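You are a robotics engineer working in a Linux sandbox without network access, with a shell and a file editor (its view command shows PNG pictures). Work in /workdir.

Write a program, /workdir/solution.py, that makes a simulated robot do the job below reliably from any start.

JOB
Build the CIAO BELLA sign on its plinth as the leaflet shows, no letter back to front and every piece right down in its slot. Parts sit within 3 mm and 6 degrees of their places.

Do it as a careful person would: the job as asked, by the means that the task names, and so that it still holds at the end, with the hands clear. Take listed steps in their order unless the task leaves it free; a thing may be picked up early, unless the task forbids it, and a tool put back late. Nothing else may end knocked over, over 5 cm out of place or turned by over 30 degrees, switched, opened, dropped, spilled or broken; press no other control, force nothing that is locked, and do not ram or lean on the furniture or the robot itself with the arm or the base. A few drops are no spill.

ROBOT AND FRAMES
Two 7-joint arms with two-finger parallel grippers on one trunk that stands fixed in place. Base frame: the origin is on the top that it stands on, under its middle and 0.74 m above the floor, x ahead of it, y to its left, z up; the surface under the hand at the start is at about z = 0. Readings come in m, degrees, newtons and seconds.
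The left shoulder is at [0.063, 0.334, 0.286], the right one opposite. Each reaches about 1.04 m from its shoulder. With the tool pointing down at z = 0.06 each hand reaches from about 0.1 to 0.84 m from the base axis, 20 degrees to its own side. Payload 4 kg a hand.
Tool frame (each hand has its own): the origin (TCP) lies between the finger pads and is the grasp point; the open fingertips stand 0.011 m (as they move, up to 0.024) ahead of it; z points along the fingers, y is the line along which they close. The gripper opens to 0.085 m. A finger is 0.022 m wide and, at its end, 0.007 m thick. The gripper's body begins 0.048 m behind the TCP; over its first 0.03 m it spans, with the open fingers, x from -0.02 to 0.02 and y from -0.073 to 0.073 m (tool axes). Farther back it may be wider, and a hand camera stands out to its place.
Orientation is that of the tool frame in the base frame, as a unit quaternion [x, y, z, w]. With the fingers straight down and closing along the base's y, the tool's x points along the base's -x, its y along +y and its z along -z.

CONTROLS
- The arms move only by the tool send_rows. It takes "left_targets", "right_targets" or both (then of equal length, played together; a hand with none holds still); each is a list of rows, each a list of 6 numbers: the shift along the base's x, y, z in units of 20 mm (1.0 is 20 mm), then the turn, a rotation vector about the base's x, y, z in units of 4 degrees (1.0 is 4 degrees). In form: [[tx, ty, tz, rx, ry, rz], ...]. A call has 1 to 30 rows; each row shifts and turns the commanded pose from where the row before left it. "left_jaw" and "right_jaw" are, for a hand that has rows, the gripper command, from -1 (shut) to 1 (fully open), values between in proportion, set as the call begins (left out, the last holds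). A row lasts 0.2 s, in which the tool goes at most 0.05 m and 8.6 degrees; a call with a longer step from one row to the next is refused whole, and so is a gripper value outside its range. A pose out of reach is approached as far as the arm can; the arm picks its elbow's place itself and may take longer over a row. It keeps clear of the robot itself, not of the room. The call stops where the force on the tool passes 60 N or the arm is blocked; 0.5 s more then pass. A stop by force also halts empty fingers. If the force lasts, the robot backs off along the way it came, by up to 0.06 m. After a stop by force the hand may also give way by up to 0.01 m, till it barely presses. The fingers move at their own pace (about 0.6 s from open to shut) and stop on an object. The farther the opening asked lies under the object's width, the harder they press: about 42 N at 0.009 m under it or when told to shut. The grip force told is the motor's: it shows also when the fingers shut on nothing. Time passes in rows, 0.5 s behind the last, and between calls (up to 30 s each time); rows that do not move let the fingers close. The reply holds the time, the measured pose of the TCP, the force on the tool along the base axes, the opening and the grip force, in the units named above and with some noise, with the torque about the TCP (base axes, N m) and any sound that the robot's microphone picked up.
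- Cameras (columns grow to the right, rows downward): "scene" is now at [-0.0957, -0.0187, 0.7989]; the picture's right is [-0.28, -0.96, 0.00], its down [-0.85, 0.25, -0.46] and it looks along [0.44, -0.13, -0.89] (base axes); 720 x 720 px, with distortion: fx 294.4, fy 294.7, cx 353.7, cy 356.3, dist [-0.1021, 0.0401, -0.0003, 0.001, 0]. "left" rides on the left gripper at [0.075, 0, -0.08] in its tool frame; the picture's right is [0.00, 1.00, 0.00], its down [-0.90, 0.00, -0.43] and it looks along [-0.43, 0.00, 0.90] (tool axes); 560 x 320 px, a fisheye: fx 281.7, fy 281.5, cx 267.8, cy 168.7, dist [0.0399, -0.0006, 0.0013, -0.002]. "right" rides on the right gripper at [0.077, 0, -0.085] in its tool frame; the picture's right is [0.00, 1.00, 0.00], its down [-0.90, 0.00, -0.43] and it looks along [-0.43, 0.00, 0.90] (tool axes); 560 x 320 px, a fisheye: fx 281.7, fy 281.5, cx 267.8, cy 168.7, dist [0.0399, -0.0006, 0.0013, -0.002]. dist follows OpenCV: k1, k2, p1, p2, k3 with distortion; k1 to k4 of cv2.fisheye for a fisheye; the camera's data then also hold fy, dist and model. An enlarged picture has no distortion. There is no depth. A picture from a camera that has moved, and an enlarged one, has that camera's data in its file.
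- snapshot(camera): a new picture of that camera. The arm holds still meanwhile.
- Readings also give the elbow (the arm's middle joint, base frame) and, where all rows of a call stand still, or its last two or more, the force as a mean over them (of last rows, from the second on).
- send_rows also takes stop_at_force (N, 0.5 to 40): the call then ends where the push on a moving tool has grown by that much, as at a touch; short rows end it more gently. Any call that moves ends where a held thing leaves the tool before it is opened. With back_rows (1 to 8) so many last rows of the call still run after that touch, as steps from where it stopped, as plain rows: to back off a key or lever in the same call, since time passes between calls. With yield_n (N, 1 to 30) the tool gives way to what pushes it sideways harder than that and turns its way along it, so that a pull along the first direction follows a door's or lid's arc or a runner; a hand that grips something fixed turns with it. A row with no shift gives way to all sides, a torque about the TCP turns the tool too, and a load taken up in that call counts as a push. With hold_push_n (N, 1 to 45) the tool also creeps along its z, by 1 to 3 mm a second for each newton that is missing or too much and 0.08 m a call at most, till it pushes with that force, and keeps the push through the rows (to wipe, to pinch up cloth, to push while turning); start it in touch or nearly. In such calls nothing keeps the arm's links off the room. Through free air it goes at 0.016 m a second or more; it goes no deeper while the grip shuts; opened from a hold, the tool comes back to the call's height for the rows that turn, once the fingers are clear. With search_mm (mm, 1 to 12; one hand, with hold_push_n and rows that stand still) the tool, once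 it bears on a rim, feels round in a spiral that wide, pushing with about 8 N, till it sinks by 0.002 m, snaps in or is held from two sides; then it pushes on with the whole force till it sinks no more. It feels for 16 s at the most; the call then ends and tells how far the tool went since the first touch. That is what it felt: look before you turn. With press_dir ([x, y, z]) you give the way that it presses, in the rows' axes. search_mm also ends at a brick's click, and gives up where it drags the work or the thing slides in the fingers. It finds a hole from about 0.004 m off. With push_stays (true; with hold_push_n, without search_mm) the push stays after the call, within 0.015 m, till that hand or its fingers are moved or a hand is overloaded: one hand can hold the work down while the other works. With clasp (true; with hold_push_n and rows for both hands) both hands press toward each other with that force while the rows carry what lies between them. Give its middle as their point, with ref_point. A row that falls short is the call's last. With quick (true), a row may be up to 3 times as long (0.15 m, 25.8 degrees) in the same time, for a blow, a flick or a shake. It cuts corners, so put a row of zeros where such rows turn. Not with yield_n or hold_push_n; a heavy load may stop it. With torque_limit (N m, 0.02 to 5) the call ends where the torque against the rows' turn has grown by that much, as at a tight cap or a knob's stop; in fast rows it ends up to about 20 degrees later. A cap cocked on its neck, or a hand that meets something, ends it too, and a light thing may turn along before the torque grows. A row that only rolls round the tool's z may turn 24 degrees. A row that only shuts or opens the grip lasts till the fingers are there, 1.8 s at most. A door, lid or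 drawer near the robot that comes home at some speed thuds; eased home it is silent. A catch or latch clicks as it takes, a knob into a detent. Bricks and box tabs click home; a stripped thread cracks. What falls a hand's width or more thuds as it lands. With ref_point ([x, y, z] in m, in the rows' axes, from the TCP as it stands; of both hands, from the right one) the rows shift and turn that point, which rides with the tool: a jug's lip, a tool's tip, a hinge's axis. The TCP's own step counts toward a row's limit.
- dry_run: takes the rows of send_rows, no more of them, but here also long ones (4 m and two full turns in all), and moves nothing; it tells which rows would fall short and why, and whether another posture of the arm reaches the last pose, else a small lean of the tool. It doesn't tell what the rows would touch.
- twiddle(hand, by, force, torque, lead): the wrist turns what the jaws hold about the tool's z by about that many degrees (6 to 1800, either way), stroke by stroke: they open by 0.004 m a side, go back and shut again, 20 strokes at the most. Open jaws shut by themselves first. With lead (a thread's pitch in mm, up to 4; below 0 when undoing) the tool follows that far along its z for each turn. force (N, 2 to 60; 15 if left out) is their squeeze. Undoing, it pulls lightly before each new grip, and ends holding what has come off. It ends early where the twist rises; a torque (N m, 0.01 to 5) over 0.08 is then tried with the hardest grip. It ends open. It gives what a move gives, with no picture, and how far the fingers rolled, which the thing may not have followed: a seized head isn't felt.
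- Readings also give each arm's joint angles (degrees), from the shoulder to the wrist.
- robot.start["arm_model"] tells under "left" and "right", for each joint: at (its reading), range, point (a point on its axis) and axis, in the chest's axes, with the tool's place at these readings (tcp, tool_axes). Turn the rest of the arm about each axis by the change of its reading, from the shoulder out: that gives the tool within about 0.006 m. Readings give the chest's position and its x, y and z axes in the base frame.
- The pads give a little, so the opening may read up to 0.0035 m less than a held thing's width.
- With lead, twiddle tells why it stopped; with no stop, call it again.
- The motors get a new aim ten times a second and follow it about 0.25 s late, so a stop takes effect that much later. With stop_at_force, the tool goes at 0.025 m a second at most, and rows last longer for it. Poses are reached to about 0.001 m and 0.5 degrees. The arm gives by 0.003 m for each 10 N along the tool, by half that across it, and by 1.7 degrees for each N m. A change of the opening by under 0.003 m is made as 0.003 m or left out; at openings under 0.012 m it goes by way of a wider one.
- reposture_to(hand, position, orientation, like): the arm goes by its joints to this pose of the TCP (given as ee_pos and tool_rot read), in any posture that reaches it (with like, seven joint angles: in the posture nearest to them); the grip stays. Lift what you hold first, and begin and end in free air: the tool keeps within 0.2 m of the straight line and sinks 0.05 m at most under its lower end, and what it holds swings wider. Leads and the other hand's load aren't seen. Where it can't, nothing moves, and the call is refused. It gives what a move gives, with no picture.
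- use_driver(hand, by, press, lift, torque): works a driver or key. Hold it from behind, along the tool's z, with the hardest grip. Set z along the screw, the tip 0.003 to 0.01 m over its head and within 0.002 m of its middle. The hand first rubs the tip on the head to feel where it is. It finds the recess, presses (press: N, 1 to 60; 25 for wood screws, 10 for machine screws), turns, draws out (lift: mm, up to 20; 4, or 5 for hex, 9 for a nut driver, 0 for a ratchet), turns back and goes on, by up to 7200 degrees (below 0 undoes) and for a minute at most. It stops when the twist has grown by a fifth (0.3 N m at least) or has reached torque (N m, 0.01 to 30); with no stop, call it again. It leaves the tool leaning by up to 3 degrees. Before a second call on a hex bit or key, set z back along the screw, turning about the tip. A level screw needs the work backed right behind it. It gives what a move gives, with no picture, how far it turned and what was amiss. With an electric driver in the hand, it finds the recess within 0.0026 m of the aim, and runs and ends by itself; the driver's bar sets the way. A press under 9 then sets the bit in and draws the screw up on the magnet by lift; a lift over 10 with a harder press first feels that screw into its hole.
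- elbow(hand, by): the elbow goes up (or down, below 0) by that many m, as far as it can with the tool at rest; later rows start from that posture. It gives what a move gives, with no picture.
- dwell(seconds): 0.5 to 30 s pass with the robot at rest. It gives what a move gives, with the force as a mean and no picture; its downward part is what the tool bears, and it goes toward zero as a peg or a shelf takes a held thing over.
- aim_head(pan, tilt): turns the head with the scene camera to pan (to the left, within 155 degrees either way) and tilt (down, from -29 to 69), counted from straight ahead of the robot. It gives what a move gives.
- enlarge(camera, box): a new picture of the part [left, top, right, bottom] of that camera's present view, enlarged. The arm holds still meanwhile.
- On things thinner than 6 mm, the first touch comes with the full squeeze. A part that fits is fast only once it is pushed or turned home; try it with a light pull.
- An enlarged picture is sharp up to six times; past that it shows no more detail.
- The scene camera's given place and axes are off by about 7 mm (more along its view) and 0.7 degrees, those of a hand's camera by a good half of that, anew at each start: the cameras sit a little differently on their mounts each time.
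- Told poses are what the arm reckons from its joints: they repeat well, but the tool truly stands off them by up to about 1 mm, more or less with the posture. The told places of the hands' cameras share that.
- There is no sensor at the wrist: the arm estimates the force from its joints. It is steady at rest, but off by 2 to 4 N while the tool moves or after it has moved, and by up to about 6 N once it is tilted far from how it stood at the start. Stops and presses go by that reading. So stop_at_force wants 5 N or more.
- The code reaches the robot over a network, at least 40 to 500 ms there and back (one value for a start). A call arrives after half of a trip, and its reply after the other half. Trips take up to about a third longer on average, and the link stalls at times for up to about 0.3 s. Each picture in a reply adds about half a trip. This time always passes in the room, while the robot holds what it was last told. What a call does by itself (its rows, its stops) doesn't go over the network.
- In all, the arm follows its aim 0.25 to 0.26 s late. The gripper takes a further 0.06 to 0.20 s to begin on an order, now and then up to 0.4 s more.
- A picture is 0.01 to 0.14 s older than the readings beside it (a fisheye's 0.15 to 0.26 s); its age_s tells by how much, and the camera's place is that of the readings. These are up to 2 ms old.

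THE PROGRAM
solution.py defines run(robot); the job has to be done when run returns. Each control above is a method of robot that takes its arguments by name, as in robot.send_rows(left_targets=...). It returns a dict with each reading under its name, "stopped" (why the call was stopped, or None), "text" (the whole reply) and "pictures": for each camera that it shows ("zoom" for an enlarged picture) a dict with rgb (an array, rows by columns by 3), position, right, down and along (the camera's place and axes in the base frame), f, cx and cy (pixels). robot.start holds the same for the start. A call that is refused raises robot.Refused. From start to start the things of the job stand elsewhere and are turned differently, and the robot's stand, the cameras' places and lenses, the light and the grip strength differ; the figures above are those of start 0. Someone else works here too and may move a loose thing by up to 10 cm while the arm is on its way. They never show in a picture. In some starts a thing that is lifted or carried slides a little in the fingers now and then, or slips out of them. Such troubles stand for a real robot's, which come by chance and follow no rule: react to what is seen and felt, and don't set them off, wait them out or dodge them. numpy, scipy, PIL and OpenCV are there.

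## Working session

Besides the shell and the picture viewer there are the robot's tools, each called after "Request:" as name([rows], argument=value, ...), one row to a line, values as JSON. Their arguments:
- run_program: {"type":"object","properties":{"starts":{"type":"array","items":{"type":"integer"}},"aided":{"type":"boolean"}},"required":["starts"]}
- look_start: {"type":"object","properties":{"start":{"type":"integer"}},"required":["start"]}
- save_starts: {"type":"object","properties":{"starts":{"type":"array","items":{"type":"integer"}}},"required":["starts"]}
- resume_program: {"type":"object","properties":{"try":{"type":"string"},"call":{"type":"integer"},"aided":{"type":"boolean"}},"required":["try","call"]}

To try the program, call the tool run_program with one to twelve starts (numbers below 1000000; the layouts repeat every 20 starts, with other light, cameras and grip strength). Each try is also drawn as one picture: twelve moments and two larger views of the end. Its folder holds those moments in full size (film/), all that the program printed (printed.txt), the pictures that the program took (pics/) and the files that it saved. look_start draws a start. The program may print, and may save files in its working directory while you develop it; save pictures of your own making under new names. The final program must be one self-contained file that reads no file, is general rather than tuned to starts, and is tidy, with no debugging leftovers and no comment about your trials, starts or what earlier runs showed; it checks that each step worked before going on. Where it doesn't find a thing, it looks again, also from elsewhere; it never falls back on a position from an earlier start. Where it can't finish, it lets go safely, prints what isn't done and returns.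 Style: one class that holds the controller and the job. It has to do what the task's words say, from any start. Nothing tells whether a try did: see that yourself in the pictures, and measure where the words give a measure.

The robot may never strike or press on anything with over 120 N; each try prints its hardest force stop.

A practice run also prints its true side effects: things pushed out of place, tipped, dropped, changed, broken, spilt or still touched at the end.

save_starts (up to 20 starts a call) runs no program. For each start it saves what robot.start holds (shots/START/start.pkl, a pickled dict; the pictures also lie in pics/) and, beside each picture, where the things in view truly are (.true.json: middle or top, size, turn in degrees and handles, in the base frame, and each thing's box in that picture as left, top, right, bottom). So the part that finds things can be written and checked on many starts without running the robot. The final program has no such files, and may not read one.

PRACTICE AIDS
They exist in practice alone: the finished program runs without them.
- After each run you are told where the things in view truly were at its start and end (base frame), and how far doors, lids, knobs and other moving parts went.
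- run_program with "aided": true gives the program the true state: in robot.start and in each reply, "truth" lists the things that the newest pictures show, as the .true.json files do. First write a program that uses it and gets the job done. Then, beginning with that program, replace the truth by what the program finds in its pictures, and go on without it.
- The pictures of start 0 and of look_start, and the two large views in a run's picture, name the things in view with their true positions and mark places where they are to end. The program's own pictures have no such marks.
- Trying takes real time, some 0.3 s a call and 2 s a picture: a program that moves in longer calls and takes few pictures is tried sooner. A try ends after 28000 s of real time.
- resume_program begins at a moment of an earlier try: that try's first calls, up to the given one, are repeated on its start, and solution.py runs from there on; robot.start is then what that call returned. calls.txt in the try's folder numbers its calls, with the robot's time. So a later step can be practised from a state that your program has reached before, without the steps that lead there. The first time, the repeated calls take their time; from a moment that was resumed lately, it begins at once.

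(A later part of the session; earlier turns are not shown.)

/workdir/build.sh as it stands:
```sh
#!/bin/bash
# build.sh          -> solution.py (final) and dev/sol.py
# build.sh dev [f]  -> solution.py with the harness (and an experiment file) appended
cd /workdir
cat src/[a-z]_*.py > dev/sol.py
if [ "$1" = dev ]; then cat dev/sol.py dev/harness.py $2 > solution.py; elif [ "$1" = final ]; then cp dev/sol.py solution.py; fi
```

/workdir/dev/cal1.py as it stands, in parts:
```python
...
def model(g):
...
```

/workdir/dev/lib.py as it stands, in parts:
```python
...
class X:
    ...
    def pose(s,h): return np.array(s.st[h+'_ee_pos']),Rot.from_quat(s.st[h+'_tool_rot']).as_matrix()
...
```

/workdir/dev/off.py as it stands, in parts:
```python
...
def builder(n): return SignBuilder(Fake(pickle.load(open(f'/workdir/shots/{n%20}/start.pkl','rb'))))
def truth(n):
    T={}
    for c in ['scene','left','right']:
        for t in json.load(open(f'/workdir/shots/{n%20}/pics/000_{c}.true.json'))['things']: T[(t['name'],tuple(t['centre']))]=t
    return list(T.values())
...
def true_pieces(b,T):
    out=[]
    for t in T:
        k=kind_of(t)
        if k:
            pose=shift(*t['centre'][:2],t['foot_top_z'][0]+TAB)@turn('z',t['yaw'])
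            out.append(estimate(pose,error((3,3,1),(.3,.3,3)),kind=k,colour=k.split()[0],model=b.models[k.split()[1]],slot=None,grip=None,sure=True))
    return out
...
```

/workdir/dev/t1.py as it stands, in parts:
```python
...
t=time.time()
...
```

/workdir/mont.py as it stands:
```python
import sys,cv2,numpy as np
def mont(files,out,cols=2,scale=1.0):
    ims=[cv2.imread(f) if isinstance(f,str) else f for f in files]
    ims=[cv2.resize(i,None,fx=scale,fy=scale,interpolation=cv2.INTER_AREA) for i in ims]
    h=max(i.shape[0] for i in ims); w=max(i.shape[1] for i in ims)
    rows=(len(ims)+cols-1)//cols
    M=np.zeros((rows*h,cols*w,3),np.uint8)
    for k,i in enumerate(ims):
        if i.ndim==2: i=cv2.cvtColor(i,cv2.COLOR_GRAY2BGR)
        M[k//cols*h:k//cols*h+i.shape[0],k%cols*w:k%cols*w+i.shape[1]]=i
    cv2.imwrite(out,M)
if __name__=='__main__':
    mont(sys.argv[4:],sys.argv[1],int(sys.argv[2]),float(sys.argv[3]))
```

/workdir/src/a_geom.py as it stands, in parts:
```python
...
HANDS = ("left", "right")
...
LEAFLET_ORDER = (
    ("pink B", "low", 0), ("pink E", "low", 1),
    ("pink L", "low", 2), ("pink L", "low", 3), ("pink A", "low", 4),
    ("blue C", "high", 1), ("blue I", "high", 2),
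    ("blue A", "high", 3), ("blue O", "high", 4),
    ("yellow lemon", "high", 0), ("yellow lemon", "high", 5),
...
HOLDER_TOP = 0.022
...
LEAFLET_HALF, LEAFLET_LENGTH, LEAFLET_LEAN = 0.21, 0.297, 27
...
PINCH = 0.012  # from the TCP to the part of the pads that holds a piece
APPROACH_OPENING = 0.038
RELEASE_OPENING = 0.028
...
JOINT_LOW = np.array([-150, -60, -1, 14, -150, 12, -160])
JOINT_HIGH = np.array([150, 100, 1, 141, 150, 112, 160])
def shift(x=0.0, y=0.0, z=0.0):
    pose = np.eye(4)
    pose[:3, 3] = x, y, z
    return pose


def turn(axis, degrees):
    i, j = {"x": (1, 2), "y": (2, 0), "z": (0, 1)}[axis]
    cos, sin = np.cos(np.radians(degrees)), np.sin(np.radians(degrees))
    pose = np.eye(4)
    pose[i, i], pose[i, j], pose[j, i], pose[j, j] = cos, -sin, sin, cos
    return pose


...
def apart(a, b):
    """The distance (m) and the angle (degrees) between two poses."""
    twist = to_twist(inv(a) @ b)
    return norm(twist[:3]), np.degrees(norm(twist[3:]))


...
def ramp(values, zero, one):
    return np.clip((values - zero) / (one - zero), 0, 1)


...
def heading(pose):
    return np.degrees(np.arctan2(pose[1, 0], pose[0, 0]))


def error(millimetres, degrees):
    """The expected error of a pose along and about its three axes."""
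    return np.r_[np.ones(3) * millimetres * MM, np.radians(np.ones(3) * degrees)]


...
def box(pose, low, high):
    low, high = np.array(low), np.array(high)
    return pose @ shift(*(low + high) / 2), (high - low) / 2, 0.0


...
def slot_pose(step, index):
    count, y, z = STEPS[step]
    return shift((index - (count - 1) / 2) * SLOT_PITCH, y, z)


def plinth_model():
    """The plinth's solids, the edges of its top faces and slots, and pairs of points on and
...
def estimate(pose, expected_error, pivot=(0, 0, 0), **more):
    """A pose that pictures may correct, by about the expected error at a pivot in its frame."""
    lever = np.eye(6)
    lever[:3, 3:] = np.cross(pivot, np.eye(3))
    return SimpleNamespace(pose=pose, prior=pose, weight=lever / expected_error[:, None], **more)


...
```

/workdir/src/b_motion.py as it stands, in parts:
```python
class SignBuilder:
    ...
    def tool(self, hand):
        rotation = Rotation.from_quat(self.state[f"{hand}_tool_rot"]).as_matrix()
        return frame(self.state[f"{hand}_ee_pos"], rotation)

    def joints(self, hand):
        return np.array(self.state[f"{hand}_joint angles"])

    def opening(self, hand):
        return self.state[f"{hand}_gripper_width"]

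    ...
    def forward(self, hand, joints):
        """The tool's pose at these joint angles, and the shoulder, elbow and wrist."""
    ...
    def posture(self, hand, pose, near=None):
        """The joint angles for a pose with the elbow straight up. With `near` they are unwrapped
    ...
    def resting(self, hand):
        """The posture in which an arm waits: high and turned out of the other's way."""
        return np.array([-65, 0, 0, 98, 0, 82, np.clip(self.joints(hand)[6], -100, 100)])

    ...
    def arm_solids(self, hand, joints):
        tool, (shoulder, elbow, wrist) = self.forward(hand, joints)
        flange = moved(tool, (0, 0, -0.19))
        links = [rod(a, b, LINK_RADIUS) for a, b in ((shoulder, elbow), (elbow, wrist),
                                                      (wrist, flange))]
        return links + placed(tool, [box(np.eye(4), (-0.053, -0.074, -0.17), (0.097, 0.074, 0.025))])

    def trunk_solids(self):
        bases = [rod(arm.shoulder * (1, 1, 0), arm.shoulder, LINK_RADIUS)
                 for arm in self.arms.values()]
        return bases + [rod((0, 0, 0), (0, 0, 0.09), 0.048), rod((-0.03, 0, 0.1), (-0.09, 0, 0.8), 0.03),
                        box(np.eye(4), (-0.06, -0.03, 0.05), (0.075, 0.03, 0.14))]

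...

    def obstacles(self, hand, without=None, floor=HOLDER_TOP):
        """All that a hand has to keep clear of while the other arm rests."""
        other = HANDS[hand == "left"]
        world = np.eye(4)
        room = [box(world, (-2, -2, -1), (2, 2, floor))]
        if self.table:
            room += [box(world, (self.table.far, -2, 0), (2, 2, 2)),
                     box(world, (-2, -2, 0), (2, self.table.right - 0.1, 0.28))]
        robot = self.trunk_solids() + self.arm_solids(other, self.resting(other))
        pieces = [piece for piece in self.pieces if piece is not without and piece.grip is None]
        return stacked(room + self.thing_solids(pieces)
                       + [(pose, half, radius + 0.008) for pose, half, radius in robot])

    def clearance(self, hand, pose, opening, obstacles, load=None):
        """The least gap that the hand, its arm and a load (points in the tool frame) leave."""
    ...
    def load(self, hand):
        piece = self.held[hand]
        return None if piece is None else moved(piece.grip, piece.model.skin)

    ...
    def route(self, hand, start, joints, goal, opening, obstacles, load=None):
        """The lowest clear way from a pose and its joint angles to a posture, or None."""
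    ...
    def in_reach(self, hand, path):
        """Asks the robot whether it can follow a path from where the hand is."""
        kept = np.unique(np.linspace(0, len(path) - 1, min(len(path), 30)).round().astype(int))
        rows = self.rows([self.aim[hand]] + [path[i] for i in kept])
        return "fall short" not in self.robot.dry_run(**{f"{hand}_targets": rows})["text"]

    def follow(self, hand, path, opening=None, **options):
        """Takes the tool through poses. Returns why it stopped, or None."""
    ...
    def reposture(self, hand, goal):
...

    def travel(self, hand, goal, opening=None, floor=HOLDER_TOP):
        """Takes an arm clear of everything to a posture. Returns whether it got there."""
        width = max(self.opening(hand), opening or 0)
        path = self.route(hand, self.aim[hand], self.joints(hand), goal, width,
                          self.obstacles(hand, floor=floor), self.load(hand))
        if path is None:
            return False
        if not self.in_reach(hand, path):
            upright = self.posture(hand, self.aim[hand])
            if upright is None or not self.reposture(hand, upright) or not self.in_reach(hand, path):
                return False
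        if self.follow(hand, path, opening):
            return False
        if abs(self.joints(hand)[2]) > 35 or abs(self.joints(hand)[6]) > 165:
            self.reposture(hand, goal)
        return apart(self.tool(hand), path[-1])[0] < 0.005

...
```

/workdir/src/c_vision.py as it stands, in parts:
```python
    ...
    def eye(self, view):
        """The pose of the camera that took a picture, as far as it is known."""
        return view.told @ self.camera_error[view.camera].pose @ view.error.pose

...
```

View /workdir/pics/a.png

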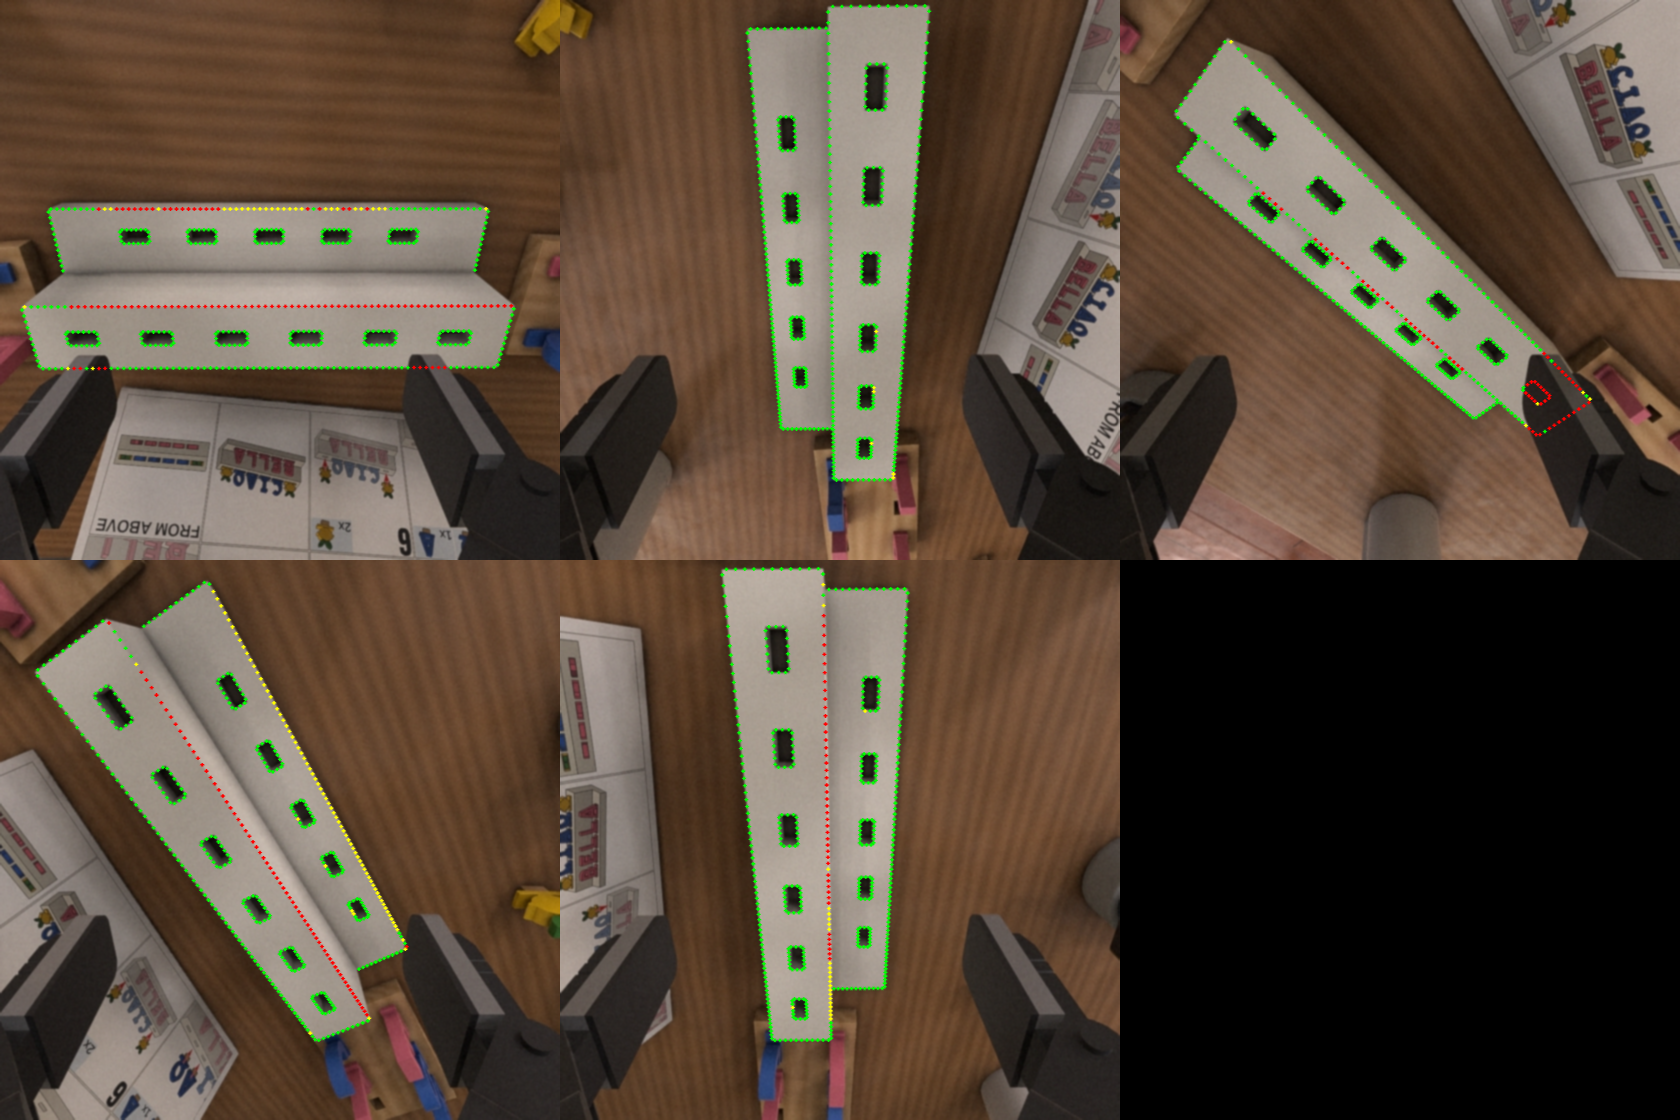

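View /workdir/pics/b.png

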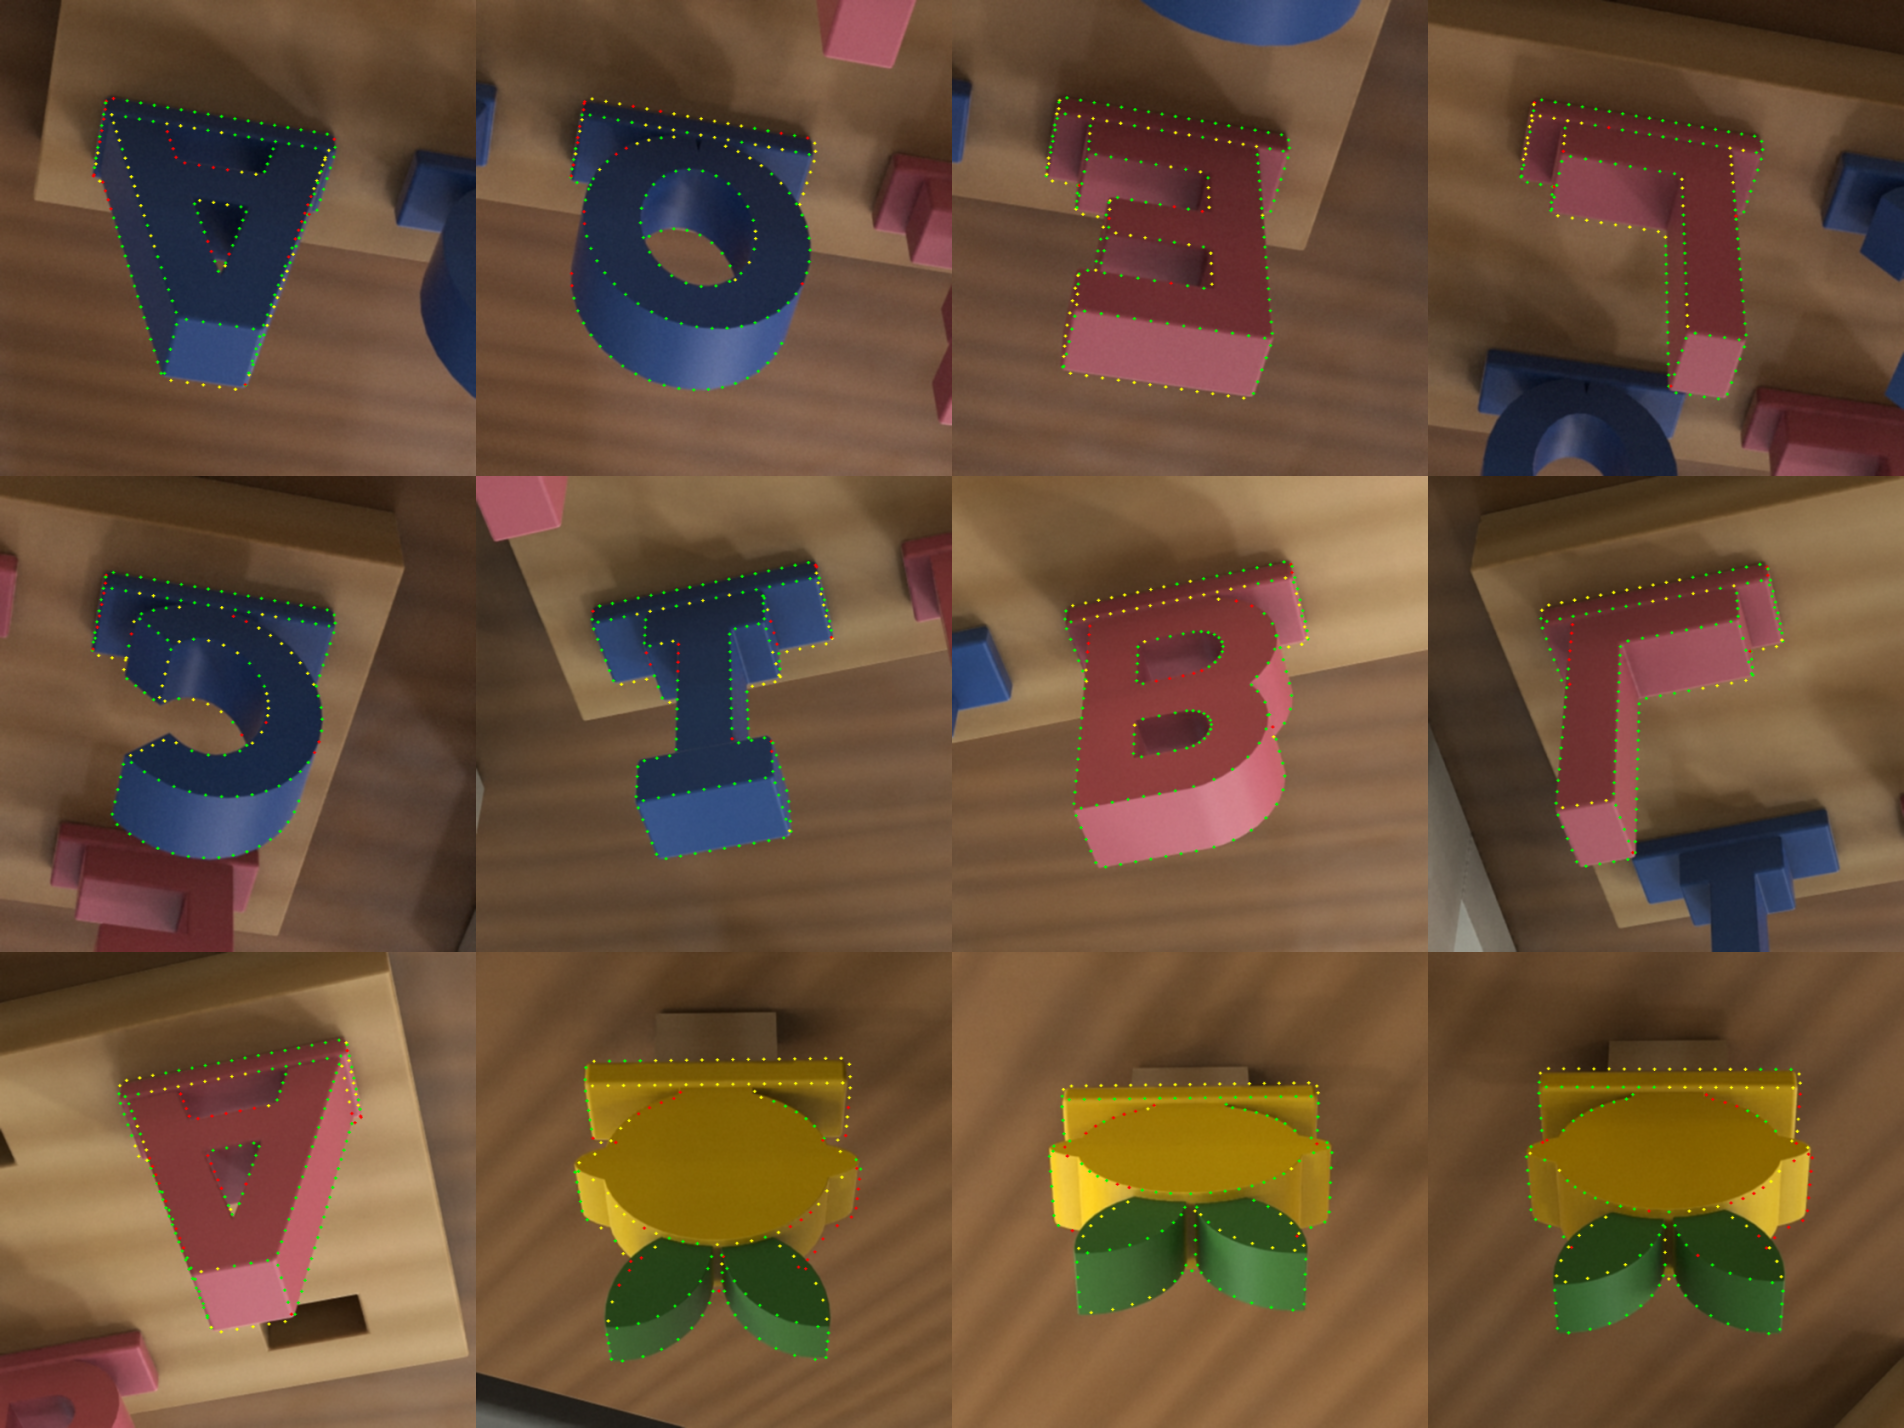

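```bash
cd /workdir
python3 - <<'EOF'
s=open('/workdir/src/b_motion.py').read()
s=s.replace('''    def obstacles(self, hand, without=None, floor=HOLDER_TOP):
        """All that a hand has to keep clear of while the other arm rests."""
        other = HANDS[hand == "left"]
        world = np.eye(4)
        room = [box(world, (-2, -2, -1), (2, 2, floor))]
''','''    def obstacles(self, hand, without=None, other_resting=True):
        """All that a hand has to keep clear of. Till the table has been seen, that is whatever
        is lower than the leaflet."""
        other = HANDS[hand == "left"]
        world = np.eye(4)
        room = [box(world, (-2, -2, -1), (2, 2, HOLDER_TOP if self.table else LEAFLET_LENGTH))]
''')
s=s.replace('''        robot = self.trunk_solids() + self.arm_solids(other, self.resting(other))
''','''        joints = self.resting(other) if other_resting else self.joints(other)
        robot = self.trunk_solids() + self.arm_solids(other, joints)
''')
i=s.index('    def travel(self')
s=s[:i]+'''    def travel(self, hand, goal, opening=None):
        """Takes an arm clear of everything to a posture. Returns whether it got there."""
        width = max(self.opening(hand), opening or 0)
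        path = self.route(hand, self.aim[hand], self.joints(hand), goal, width,
                          self.obstacles(hand, other_resting=False), self.load(hand))
        if path is None:
            return False
        if not self.in_reach(hand, path):
            upright = self.posture(hand, self.aim[hand])
            if upright is None or not self.reposture(hand, upright) or not self.in_reach(hand, path):
                return False
        if self.follow(hand, path, opening):
            return False
        if abs(self.joints(hand)[2]) > 30 or abs(self.joints(hand)[6]) > 168:
            self.reposture(hand, goal)
        return apart(self.tool(hand), path[-1])[0] < 0.005

    def rest(self, hand):
        """Takes an arm to where it waits. Returns whether it is there."""
        goal = self.resting(hand)
        return apart(self.tool(hand), self.forward(hand, goal)[0])[0] < 0.03 or self.travel(hand, goal)

    def send(self, hand, goal, opening=None):
        """Takes one arm to a posture after the other has made room."""
        return self.rest(HANDS[hand == "left"]) and self.travel(hand, goal, opening)
'''
open('/workdir/src/b_motion.py','w').write(s)
s=open('/workdir/src/a_geom.py').read()
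s=s.replace('''APPROACH_OPENING = 0.038''','''APPROACH = 0.06  # how far over its grasp a hand stops to look
ARRIVAL, HOVER = 0.096, 0.046  # the same for a piece over its seat
APPROACH_OPENING = 0.038''')
open('/workdir/src/a_geom.py','w').write(s)
EOF
cat > src/e_plan.py <<'EOF'

    # ------------------------------------------------------------------ choosing a grasp

    @staticmethod
    def face_grasps(model):
        """Tool poses in a piece's frame that pinch its two faces, each with its cost."""
        for tilt in (0, 12, -12, 24, -24, 34, -34, 44, -44, 54, -54):
            for flip in (0, 180):
                grasp = (shift(*model.pinch) @ turn("z", flip) @ turn("y", tilt) @ turn("x", 180)
                         @ shift(z=-PINCH))
                yield abs(tilt) / (30 if tilt > 0 else 20), grasp

    def stroke_cost(self, hand, low, height, opening, obstacles):
        """What it costs to work at a pose and rise from it: little where gaps and joints have
        room to spare, and without bound where they have none."""
        poses = [shift(z=z) @ low for z in np.linspace(0, height, 4)]
        postures = [self.posture(hand, pose) for pose in poses]
        if any(joints is None for joints in postures):
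            return np.inf
        gap = min(self.clearance(hand, pose, opening, obstacles) for pose in poses)
        spare = np.minimum(postures - JOINT_LOW, JOINT_HIGH - postures)[:, [0, 1, 3, 4, 5, 6]].min()
        reach = norm((low[:3, 3] - self.arms[hand].shoulder)[:2])
        return np.inf if gap < 0.003 else 2 * ramp(gap, 0.01, 0.003) + ramp(spare, 15, 0) + reach

    def plans(self, piece, pose, seats):
        """Ways to take a piece from a pose to one of the (cost, pose) seats, cheapest first."""
        plans = []
        for hand in HANDS:
            obstacles = self.obstacles(hand, without=piece)
            for cost, grasp in self.face_grasps(piece.model):
                cost += self.stroke_cost(hand, pose @ grasp, ARRIVAL, APPROACH_OPENING, obstacles)
                if cost == np.inf:
                    continue
                for extra, seat in seats:
                    extra += self.stroke_cost(hand, seat @ grasp, ARRIVAL, RELEASE_OPENING, obstacles)
                    if extra < np.inf:
                        plans.append(SimpleNamespace(cost=cost + extra, hand=hand, grasp=grasp, seat=seat))
        return sorted(plans, key=lambda plan: plan.cost)

    def seats(self, piece, slot):
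        """The poses in which a piece reads properly in a slot. One that looks the same from
        behind had better keep the face that it shows to the robot."""
        seat = self.plinth.pose @ slot_pose(*slot)
        if not piece.model.symmetric:
            return [(0, seat)]
        return [(4 * (pose[:3, 0] @ piece.pose[:3, 0] < 0), pose) for pose in (seat, seat @ turn("z", 180))]
EOF
./build.sh; cat >> dev/off.py <<'EOF'
def true_world(n):
    b=builder(n); T=truth(n)
    pl=[t for t in T if 'plinth' in t['name']][0]
    b.plinth=estimate(shift(*pl['centre'][:2])@turn('z',pl['yaw']),error((10,10,1),(.3,.3,3)),model=plinth_model(),colour='white')
    lf=[t for t in T if 'leaflet' in t['name']][0]
    b.leaflet=shift(*lf['centre'][:2])@turn('z',lf['yaw'])@shift(y=-.0965)
    x,y=pl['centre'][:2]
    b.table=SimpleNamespace(far=x+.457,left=y+.63,right=y-.63)
    b.pieces=true_pieces(b,T)
    return b
EOF
cat > dev/t2.py <<'EOF'
from off import *
for n in map(int,sys.argv[1:]):
    b=true_world(n); t=time.time(); out=[]
    for kind,step,index in LEAFLET_ORDER:
        P=[p for p in b.pieces if p.kind==kind and p.slot is None]
        if not P: out.append(kind+' MISSING'); continue
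        best=[(pl[0].cost if pl else 99,i,pl) for i,p in enumerate(P) for pl in [b.plans(p,p.pose,b.seats(p,(step,index)))]]
        c,i,pl=min(best,key=lambda x:x[0]); p=P[i]
        if pl:
            g=pl[0].grasp; tilt=np.degrees(np.arcsin(g[2,0]))
            out.append('%s:%s%+d/%.1f'%(kind.split()[1][:2],pl[0].hand[0],-round(tilt),c))
        else: out.append(kind+' NONE')
        p.slot=(step,index); p.pose=b.plinth.pose@slot_pose(step,index)
    print(n,'%.0fs'%(time.time()-t),' '.join(out),flush=True)
EOF
export OMP_NUM_THREADS=1 OPENBLAS_NUM_THREADS=1; (python3 dev/t2.py $(seq 0 9) > /tmp/a.txt & python3 dev/t2.py $(seq 10 19) > /tmp/b.txt; wait; cat /tmp/a.txt /tmp/b.txt)
```

```text
0 26s B:r+12/2.9 E:l+0/1.7 L:l+0/1.6 L:l-12/3.3 A:r+12/6.9 C:l+0/0.9 I:r+24/2.2 A:r+0/1.0 O:r+0/1.0 le:r+0/0.9 le:r+0/1.2
1 22s B:l+0/3.0 E:r+0/2.5 L:l+0/1.7 L:r+0/2.0 A:l+24/5.1 C:r+12/1.5 I:l+0/1.0 A:r-12/3.1 O:r+0/1.0 le:l+0/1.0 le:r+12/1.0
2 26s B:r+0/1.8 E:r+0/1.9 L:r+0/1.4 L:l+0/1.7 A:r+0/2.1 C:l+0/0.9 I:r+0/1.3 A:l+12/1.4 O:r-12/1.6 le:l+0/0.9 le:r+0/1.0
3 30s B:r+0/1.4 E:r+0/1.6 L:l+0/1.7 L:r+0/2.3 A:r+12/3.1 C:l+0/0.8 I:r+0/0.7 A:r+0/0.9 O:r+0/0.9 le:r+12/1.2 le:r+12/1.8
4 16s pink B NONE E:r+0/2.2 L:l+0/1.8 L:r+0/2.2 A:l-24/5.3 C:r+0/1.2 I:l-12/1.7 blue A NONE O:r-12/2.0 le:l+0/0.9 le:r+0/1.2
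5 31s B:l+0/2.3 E:r+0/2.5 L:l+0/1.5 L:r+0/1.4 A:r+0/1.7 C:l+0/0.9 I:l+0/1.0 A:l+0/1.1 O:l+0/1.5 le:l+0/0.8 le:r+0/1.0
6 20s B:r+0/2.0 E:l+0/1.6 L:l+0/1.6 pink L NONE pink A NONE C:r+0/0.8 I:r+0/1.7 A:r+0/1.4 O:r+0/1.5 le:r+0/0.9 yellow lemon NONE
7 20s B:l-12/3.9 E:r+0/2.3 L:r+0/2.0 L:l-12/2.8 A:r+12/3.5 C:r+0/1.2 I:l-12/1.7 A:r-12/1.8 O:r+0/1.3 le:l+0/0.8 le:l+0/1.1
8 22s pink B NONE E:l+24/3.5 L:r+0/1.7 L:l+0/2.2 A:l+0/1.9 C:l+0/0.8 I:l+0/0.8 A:l+0/0.7 O:l+0/0.7 le:l+0/1.1 le:l+24/2.1
9 42s B:r+0/2.2 E:r+0/1.9 L:r+0/1.5 L:l+0/1.6 A:r+0/2.1 C:l+0/0.7 I:r+0/1.6 A:l+0/1.7 O:r+0/1.0 le:r+0/1.0 le:r+0/0.9
10 28s B:r+0/1.5 E:r+0/1.6 L:r+0/1.6 L:l+0/2.2 A:r+12/2.8 C:r+0/1.0 I:r+0/0.8 A:r-12/1.6 O:r+0/0.9 le:l+0/0.9 le:r+12/1.9
11 30s B:l+0/2.3 E:r+0/1.9 L:r+0/1.5 L:r+12/2.8 A:r+0/1.5 C:r+12/1.6 I:l+0/1.0 A:l+34/2.8 O:r+24/1.9 le:l+0/0.9 le:r+0/0.8
12 24s B:l+0/2.3 E:l+0/2.3 L:l+0/1.4 L:l+0/1.7 A:l-12/2.9 C:l+0/0.7 I:l+0/1.0 A:l+0/1.3 O:l+0/1.5 le:r-12/1.9 le:r+12/1.9
13 23s B:l+0/2.5 E:l+24/3.5 L:l+0/1.8 L:l+0/1.9 A:l+0/2.2 C:l+0/1.3 I:l+0/0.9 A:l+12/1.1 O:l+24/1.5 le:l+0/0.9 le:l+0/0.9
14 16s B:r+24/4.5 E:r+0/1.9 L:r+0/2.1 L:l-12/2.7 A:r+24/7.8 C:r+0/0.9 I:l-12/1.8 blue A NONE O:r-12/2.1 le:l+0/0.7 le:r+44/3.8
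15 22s B:l+0/2.3 E:r+0/2.6 L:l+0/1.7 L:l+12/2.7 A:r+0/2.2 C:r+0/2.1 I:l+0/1.0 A:l+24/1.5 O:l+24/2.2 le:l+0/0.7 le:r+0/0.7
16 29s pink B NONE E:l+24/4.0 L:r+0/1.7 L:l+12/2.2 A:r+0/1.9 C:l+0/1.4 I:l+0/0.9 A:l+0/0.9 O:l+12/1.4 le:l+0/1.0 le:l+0/0.9
17 26s B:l+0/2.3 E:r+0/2.6 L:l+0/1.7 L:l+0/2.2 A:r+0/3.0 C:r+0/1.6 I:l+0/1.0 A:l+24/1.6 O:r-12/1.9 le:l+0/0.8 le:l+0/1.0
18 28s B:l+0/2.3 E:l+0/2.3 L:l+0/1.4 L:l+0/1.7 A:l-12/2.9 C:l+0/0.7 I:l+0/1.0 A:l+0/1.1 O:l+0/1.4 le:r+0/1.0 yellow lemon NONE
19 35s B:r+12/2.9 E:l+0/1.8 L:r+0/1.5 L:l+0/1.6 A:r+0/2.2 C:l+0/0.8 I:l+12/1.6 A:l+0/0.9 O:l+0/1.2 le:r+0/1.1 le:l+12/1.8
```

```bash
cd /workdir && cat > dev/t3.py <<'EOF'
from off import *
def why(b,hand,low,opening,ob):
    poses=[shift(z=z)@low for z in np.linspace(0,ARRIVAL,4)]
    for p in poses:
        q=b.posture(hand,p,np.zeros(7)); q[6]=(q[6]+180)%360-180
        bad=[f'q{i+1}={q[i]:.0f}' for i in range(7) if not JOINT_LOW[i]<=q[i]<=JOINT_HIGH[i]]
        if bad: return bad[0]
    return '%.0fmm'%(1e3*min(b.clearance(hand,p,opening,ob) for p in poses))
for n in map(int,sys.argv[1:]):
    b=true_world(n)
    for kind,step,index in LEAFLET_ORDER:
        P=[p for p in b.pieces if p.kind==kind and p.slot is None]
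        best=[(pl[0].cost if pl else 99,i,pl) for i,p in enumerate(P) for pl in [b.plans(p,p.pose,b.seats(p,(step,index)))]]
        c,i,pl=min(best,key=lambda x:x[0]); p=P[i]
        if not pl:
            print(n,kind,p.pose[:2,3],round(heading(p.pose)),'->',(b.plinth.pose@slot_pose(step,index))[:2,3],'leaflet',b.leaflet[:2,3])
            G=sorted(b.face_grasps(p.model),key=lambda g:(round(g[1][1,1]),-g[1][2,0]))
            print('      ',' '.join('%7d'%round(-np.degrees(np.arcsin(g[2,0]))) for _,g in G))
            for hand in HANDS:
                ob=b.obstacles(hand,without=p)
                print(hand[0],'pick',' '.join('%7s'%why(b,hand,p.pose@g,APPROACH_OPENING,ob) for _,g in G))
                print(hand[0],'put ',' '.join('%7s'%why(b,hand,b.plinth.pose@slot_pose(step,index)@g,RELEASE_OPENING,ob) for _,g in G))
        p.slot=(step,index); p.pose=b.plinth.pose@slot_pose(step,index)
EOF
export OMP_NUM_THREADS=1 OPENBLAS_NUM_THREADS=1; (python3 dev/t3.py 4 6 8 > /tmp/a.txt & python3 dev/t3.py 14 16 18 > /tmp/b.txt; wait; cat /tmp/a.txt /tmp/b.txt)
```

```text
4 pink B [ 0.18  -0.373] -94 -> [0.225 0.056] leaflet [ 0.457 -0.028]
           -54     -44     -34     -24     -12       0      12      24      34      44      54     -54     -44     -34     -24     -12       0      12      24      34      44      54
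l pick  q7=164     3mm     0mm    -0mm    -0mm    q4=0    q4=0    q4=0    q4=0    q4=0    q4=0    q4=0    q4=0    q4=0    q4=0    q4=0 q7=-166 q7=-163    -0mm     0mm     3mm     6mm
l put   q4=160  q4=159  q4=154  q4=147     7mm     8mm     7mm     4mm    -1mm    -6mm    -9mm q7=-169 q7=-169 q7=-167 q7=-165     7mm     8mm     7mm  q4=147  q4=154  q4=159  q4=160
r pick  q4=141  q4=147  q4=153  q4=158  q4=161  q4=160  q4=156  q4=150  q4=144    17mm    12mm  q7=179  q7=178  q4=144  q4=150  q4=156  q4=160  q4=161  q4=158  q4=153  q4=147  q4=141
r put   q6=113 q7=-167 q7=-167 q7=-166 q7=-163     8mm     7mm     4mm    -1mm  q4=146  q4=151  q4=151  q4=146  q7=166     4mm     7mm     8mm     7mm     4mm    -1mm    -6mm  q6=113
4 blue A [0.175 0.332] -100 -> [ 0.287 -0.089] leaflet [ 0.457 -0.028]
           -54     -44     -34     -24     -12       0      12      24      34      44      54     -54     -44     -34     -24     -12       0      12      24      34      44      54
l pick q7=-180  q7=179  q4=146  q4=152  q4=158  q4=162  q4=162  q4=158  q4=153  q4=147  q4=141  q4=141  q4=147  q4=153  q4=158  q4=162  q4=162  q4=158  q4=152  q4=146    16mm    19mm
l put   q7=171     5mm    10mm    15mm    22mm    27mm    32mm    30mm  q6=113  q6=114  q6=129  q6=129  q6=114 q7=-160    30mm    32mm    27mm    22mm    15mm    10mm    -3mm    -5mm
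r pick    q4=0    q4=0    q4=0    q4=0    q4=0  q7=180  q7=180  q7=180    q6=4  q5=179  q5=180  q5=180  q5=179    q6=4   -10mm   -10mm   -10mm    q4=0    q4=0    q4=0    q4=0    q4=0
r put  q7=-163 q7=-162    10mm    15mm    22mm    27mm    32mm    30mm  q4=141  q4=145  q4=147  q4=147  q4=145  q4=141    30mm    32mm    27mm    22mm    15mm    10mm    -3mm    -5mm
6 pink L [ 0.314 -0.485] -74 -> [ 0.225 -0.268] leaflet [ 0.475 -0.165]
           -54     -44     -34     -24     -12       0      12      24      34      44      54     -54     -44     -34     -24     -12       0      12      24      34      44      54
l pick q5=-172    q6=9    24mm   q4=12    q4=0    q4=0    q4=0    q4=0    q4=0    q4=0    q4=0    q4=0    q4=0    q4=0    q4=0    q4=0    q4=0    q4=0 q7=-178 q7=-177    q6=9 q5=-172
l put   q7=174    -6mm    -1mm     4mm     7mm     8mm     7mm    q4=0    q4=0    q4=0    q4=0    q4=0    q4=0    q4=0    q4=0 q7=-166 q7=-164 q7=-160     4mm    -1mm    -6mm    -9mm
r pick  q4=151  q4=153  q4=151  q4=148  q4=141    24mm    22mm    19mm    11mm    -3mm    -6mm  q7=168  q7=167  q7=165  q7=161    22mm    24mm  q4=141  q4=148  q4=151  q4=153  q4=151
r put  q7=-174 q7=-172 q7=-169 q7=-163  q4=146  q4=151  q4=154  q4=155  q4=153  q4=149  q4=144  q4=144  q4=149  q4=153  q4=155  q4=154  q4=151  q4=146     4mm    -1mm    -6mm    -9mm
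6 pink A [ 0.351 -0.616] -74 -> [ 0.225 -0.326] leaflet [ 0.475 -0.165]
           -54     -44     -34     -24     -12       0      12      24      34      44      54     -54     -44     -34     -24     -12       0      12      24      34      44      54
l pick   q4=13    q4=0    q4=0    q4=0    q4=0    q4=0    q4=0    q4=0    q4=0    q4=0    q4=0    q4=0    q4=0    q4=0    q4=0    q4=0    q4=0    q4=0    q4=0    q4=0    q4=0   q4=13
l put   q7=167    -7mm    -2mm     3mm     7mm     8mm    q4=0    q4=0    q4=0    q4=0    q4=0    q4=0    q4=0    q4=0    q4=0    q4=0 q7=-166 q7=-162     3mm    -2mm    -7mm   -10mm
r pick  q4=149  q4=146 q7=-166    31mm    33mm    35mm    33mm    31mm    31mm    30mm  q6=115  q7=165  q7=165  q7=164  q7=163    33mm    35mm    33mm    31mm    31mm  q4=146  q4=149
r put  q7=-179 q7=-177  q4=143  q4=148  q4=152  q4=154  q4=152  q4=149  q4=144    -7mm   -10mm q7=-180  q7=178  q4=144  q4=149  q4=152  q4=154  q4=152  q4=148  q4=143    -7mm   -10mm
6 yellow lemon [ 0.082 -0.421] -169 -> [ 0.287 -0.355] leaflet [ 0.475 -0.165]
           -54     -44     -34     -24     -12       0      12      24      34      44      54     -54     -44     -34     -24     -12       0      12      24      34      44      54
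l pick    q4=0    q4=0    q4=0    q4=0    q4=0    q4=0    q4=0    q4=0    q4=0    q4=0    q4=0    q4=0    q4=0    q4=0    q4=0    q4=0    q4=0    q4=0    q4=0    q4=0    q4=0    q4=0
l put     -8mm    -3mm     4mm     5mm    10mm    q4=0    q4=0    q4=0    q4=0    q4=0    q4=0    q4=0    q4=0    q4=0    q4=0    q4=0    q4=0    10mm     5mm    -3mm    -3mm    -8mm
r pick  q7=176  q4=144  q4=152  q4=158  q4=166  q4=170  q4=167  q4=160  q4=153  q4=146   -11mm q7=-175  q4=146  q4=153  q4=160  q4=167  q4=170  q4=166  q4=158  q4=152  q4=144    -7mm
r put  q7=-170 q7=-164     4mm     5mm    10mm    17mm    16mm    14mm    14mm    14mm    14mm  q7=168  q7=163    14mm    14mm    16mm    17mm    10mm     5mm    -3mm    -3mm    -8mm
8 pink B [ 0.158 -0.113] -66 -> [0.275 0.356] leaflet [0.506 0.23 ]
           -54     -44     -34     -24     -12       0      12      24      34      44      54     -54     -44     -34     -24     -12       0      12      24      34      44      54
l pick  q4=152  q4=147  q5=154    q6=7    28mm    34mm    34mm    30mm    24mm  q6=113  q6=123  q6=123  q7=173  q7=173  q7=173  q7=171  q7=168  q7=161    q6=7  q5=154  q4=147  q4=152
l put   q7=173  q7=170  q7=165     4mm  q4=142  q4=145  q4=146  q4=144    -1mm    -6mm    -9mm q7=-179 q7=-175 q7=-168  q4=144  q4=146  q4=145  q4=142     4mm    -1mm    -6mm    -9mm
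r pick q7=-171 q7=-169 q7=-167 q7=-163    28mm  q4=141  q4=148  q4=154  q4=156  q4=155  q4=152  q4=152  q4=155  q4=156  q4=154  q4=148  q4=141    15mm     2mm    -7mm   -26mm   -28mm
r put     q4=0    q4=0    q4=0    q4=0    q4=0   q4=11 q7=-160     4mm    -1mm    -6mm    -9mm    -9mm    -6mm    -1mm     4mm     7mm   q4=11    q4=0    q4=0    q4=0    q4=0    q4=0
14 blue A [0.176 0.333] -97 -> [ 0.287 -0.139] leaflet [ 0.456 -0.058]
           -54     -44     -34     -24     -12       0      12      24      34      44      54     -54     -44     -34     -24     -12       0      12      24      34      44      54
l pick q7=-179  q7=180  q4=147  q4=153  q4=159  q4=162  q4=162  q4=157  q4=152  q4=146     5mm  q7=175  q4=146  q4=152  q4=157  q4=162  q4=162  q4=159  q4=153  q4=147    15mm    18mm
l put   q7=167     5mm    10mm    15mm    22mm    27mm    32mm    30mm  q6=115    q4=8    q4=0    q4=0    q4=8  q6=115 q7=-160    32mm    27mm    22mm    15mm    10mm    -3mm    -5mm
r pick    q4=0    q4=0    q4=0    q4=0    q4=0 q7=-177 q7=-176 q7=-173    q6=5 q5=-169 q5=-174 q5=-174 q5=-169    q6=5    -8mm    -8mm    -8mm    q4=0    q4=0    q4=0    q4=0    q4=0
r put  q7=-164 q7=-162    10mm    15mm    22mm    27mm    32mm    30mm  q4=143  q4=145  q4=145  q4=145  q4=145  q4=143    30mm    32mm    27mm    22mm    15mm    10mm    -3mm    -5mm
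16 pink B [ 0.241 -0.137] -81 -> [0.275 0.356] leaflet [0.406 0.239]
           -54     -44     -34     -24     -12       0      12      24      34      44      54     -54     -44     -34     -24     -12       0      12      24      34      44      54
l pick  q4=144 q5=-157  q7=163    q6=8    29mm    34mm    34mm    29mm    24mm  q6=119    q4=0    q4=0  q6=119 q7=-172 q7=-171 q7=-170 q7=-168 q7=-160    q6=8   q6=11 q5=-157  q4=144
l put   q7=173  q7=170  q7=165     4mm  q4=142  q4=145  q4=146  q4=144    -1mm    -6mm    -9mm q7=-179 q7=-175 q7=-168  q4=144  q4=146  q4=145  q4=142     4mm    -1mm    -6mm    -9mm
r pick q7=-168 q7=-167 q7=-164    22mm    29mm    34mm  q4=143  q4=148  q4=150  q4=150  q4=147  q4=147  q4=150  q4=150  q4=148  q4=143    34mm    29mm    22mm    15mm    10mm     6mm
r put     q4=0    q4=0    q4=0    q4=0    q4=0   q4=11 q7=-160     4mm    -1mm    -6mm    -9mm    -9mm    -6mm    -1mm     4mm     7mm   q4=11    q4=0    q4=0    q4=0    q4=0    q4=0
18 yellow lemon [0.17  0.368] -163 -> [ 0.337 -0.105] leaflet [ 0.536 -0.033]
           -54     -44     -34     -24     -12       0      12      24      34      44      54     -54     -44     -34     -24     -12       0      12      24      34      44      54
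l pick q7=-180 q7=-180 q7=-180  q4=143  q4=154  q4=165  q4=180  q1=178  q1=167  q1=165  q1=165  q1=165  q1=165  q1=167  q1=178  q4=180  q4=165  q4=154  q4=143     9mm     8mm     7mm
l put   q7=166    -3mm     4mm     5mm    10mm    17mm    16mm    14mm  q6=113  q6=121    q4=0    q4=0  q6=121  q6=113    14mm    16mm    17mm    10mm     5mm    -3mm    -3mm    -8mm
r pick    q4=0    q4=0    q4=0    q4=0    q4=0   -39mm   -55mm  -100mm   -99mm   -79mm   -56mm   -56mm   -79mm   -99mm  -100mm   -55mm    -1mm    q4=0    q4=0    q4=0    q4=0    q4=0
r put     -8mm    -3mm     4mm     5mm    10mm    17mm    16mm    14mm    14mm    14mm    14mm  q7=174    14mm    14mm    14mm    16mm    17mm    10mm     5mm    -3mm    -3mm    -8mm
```

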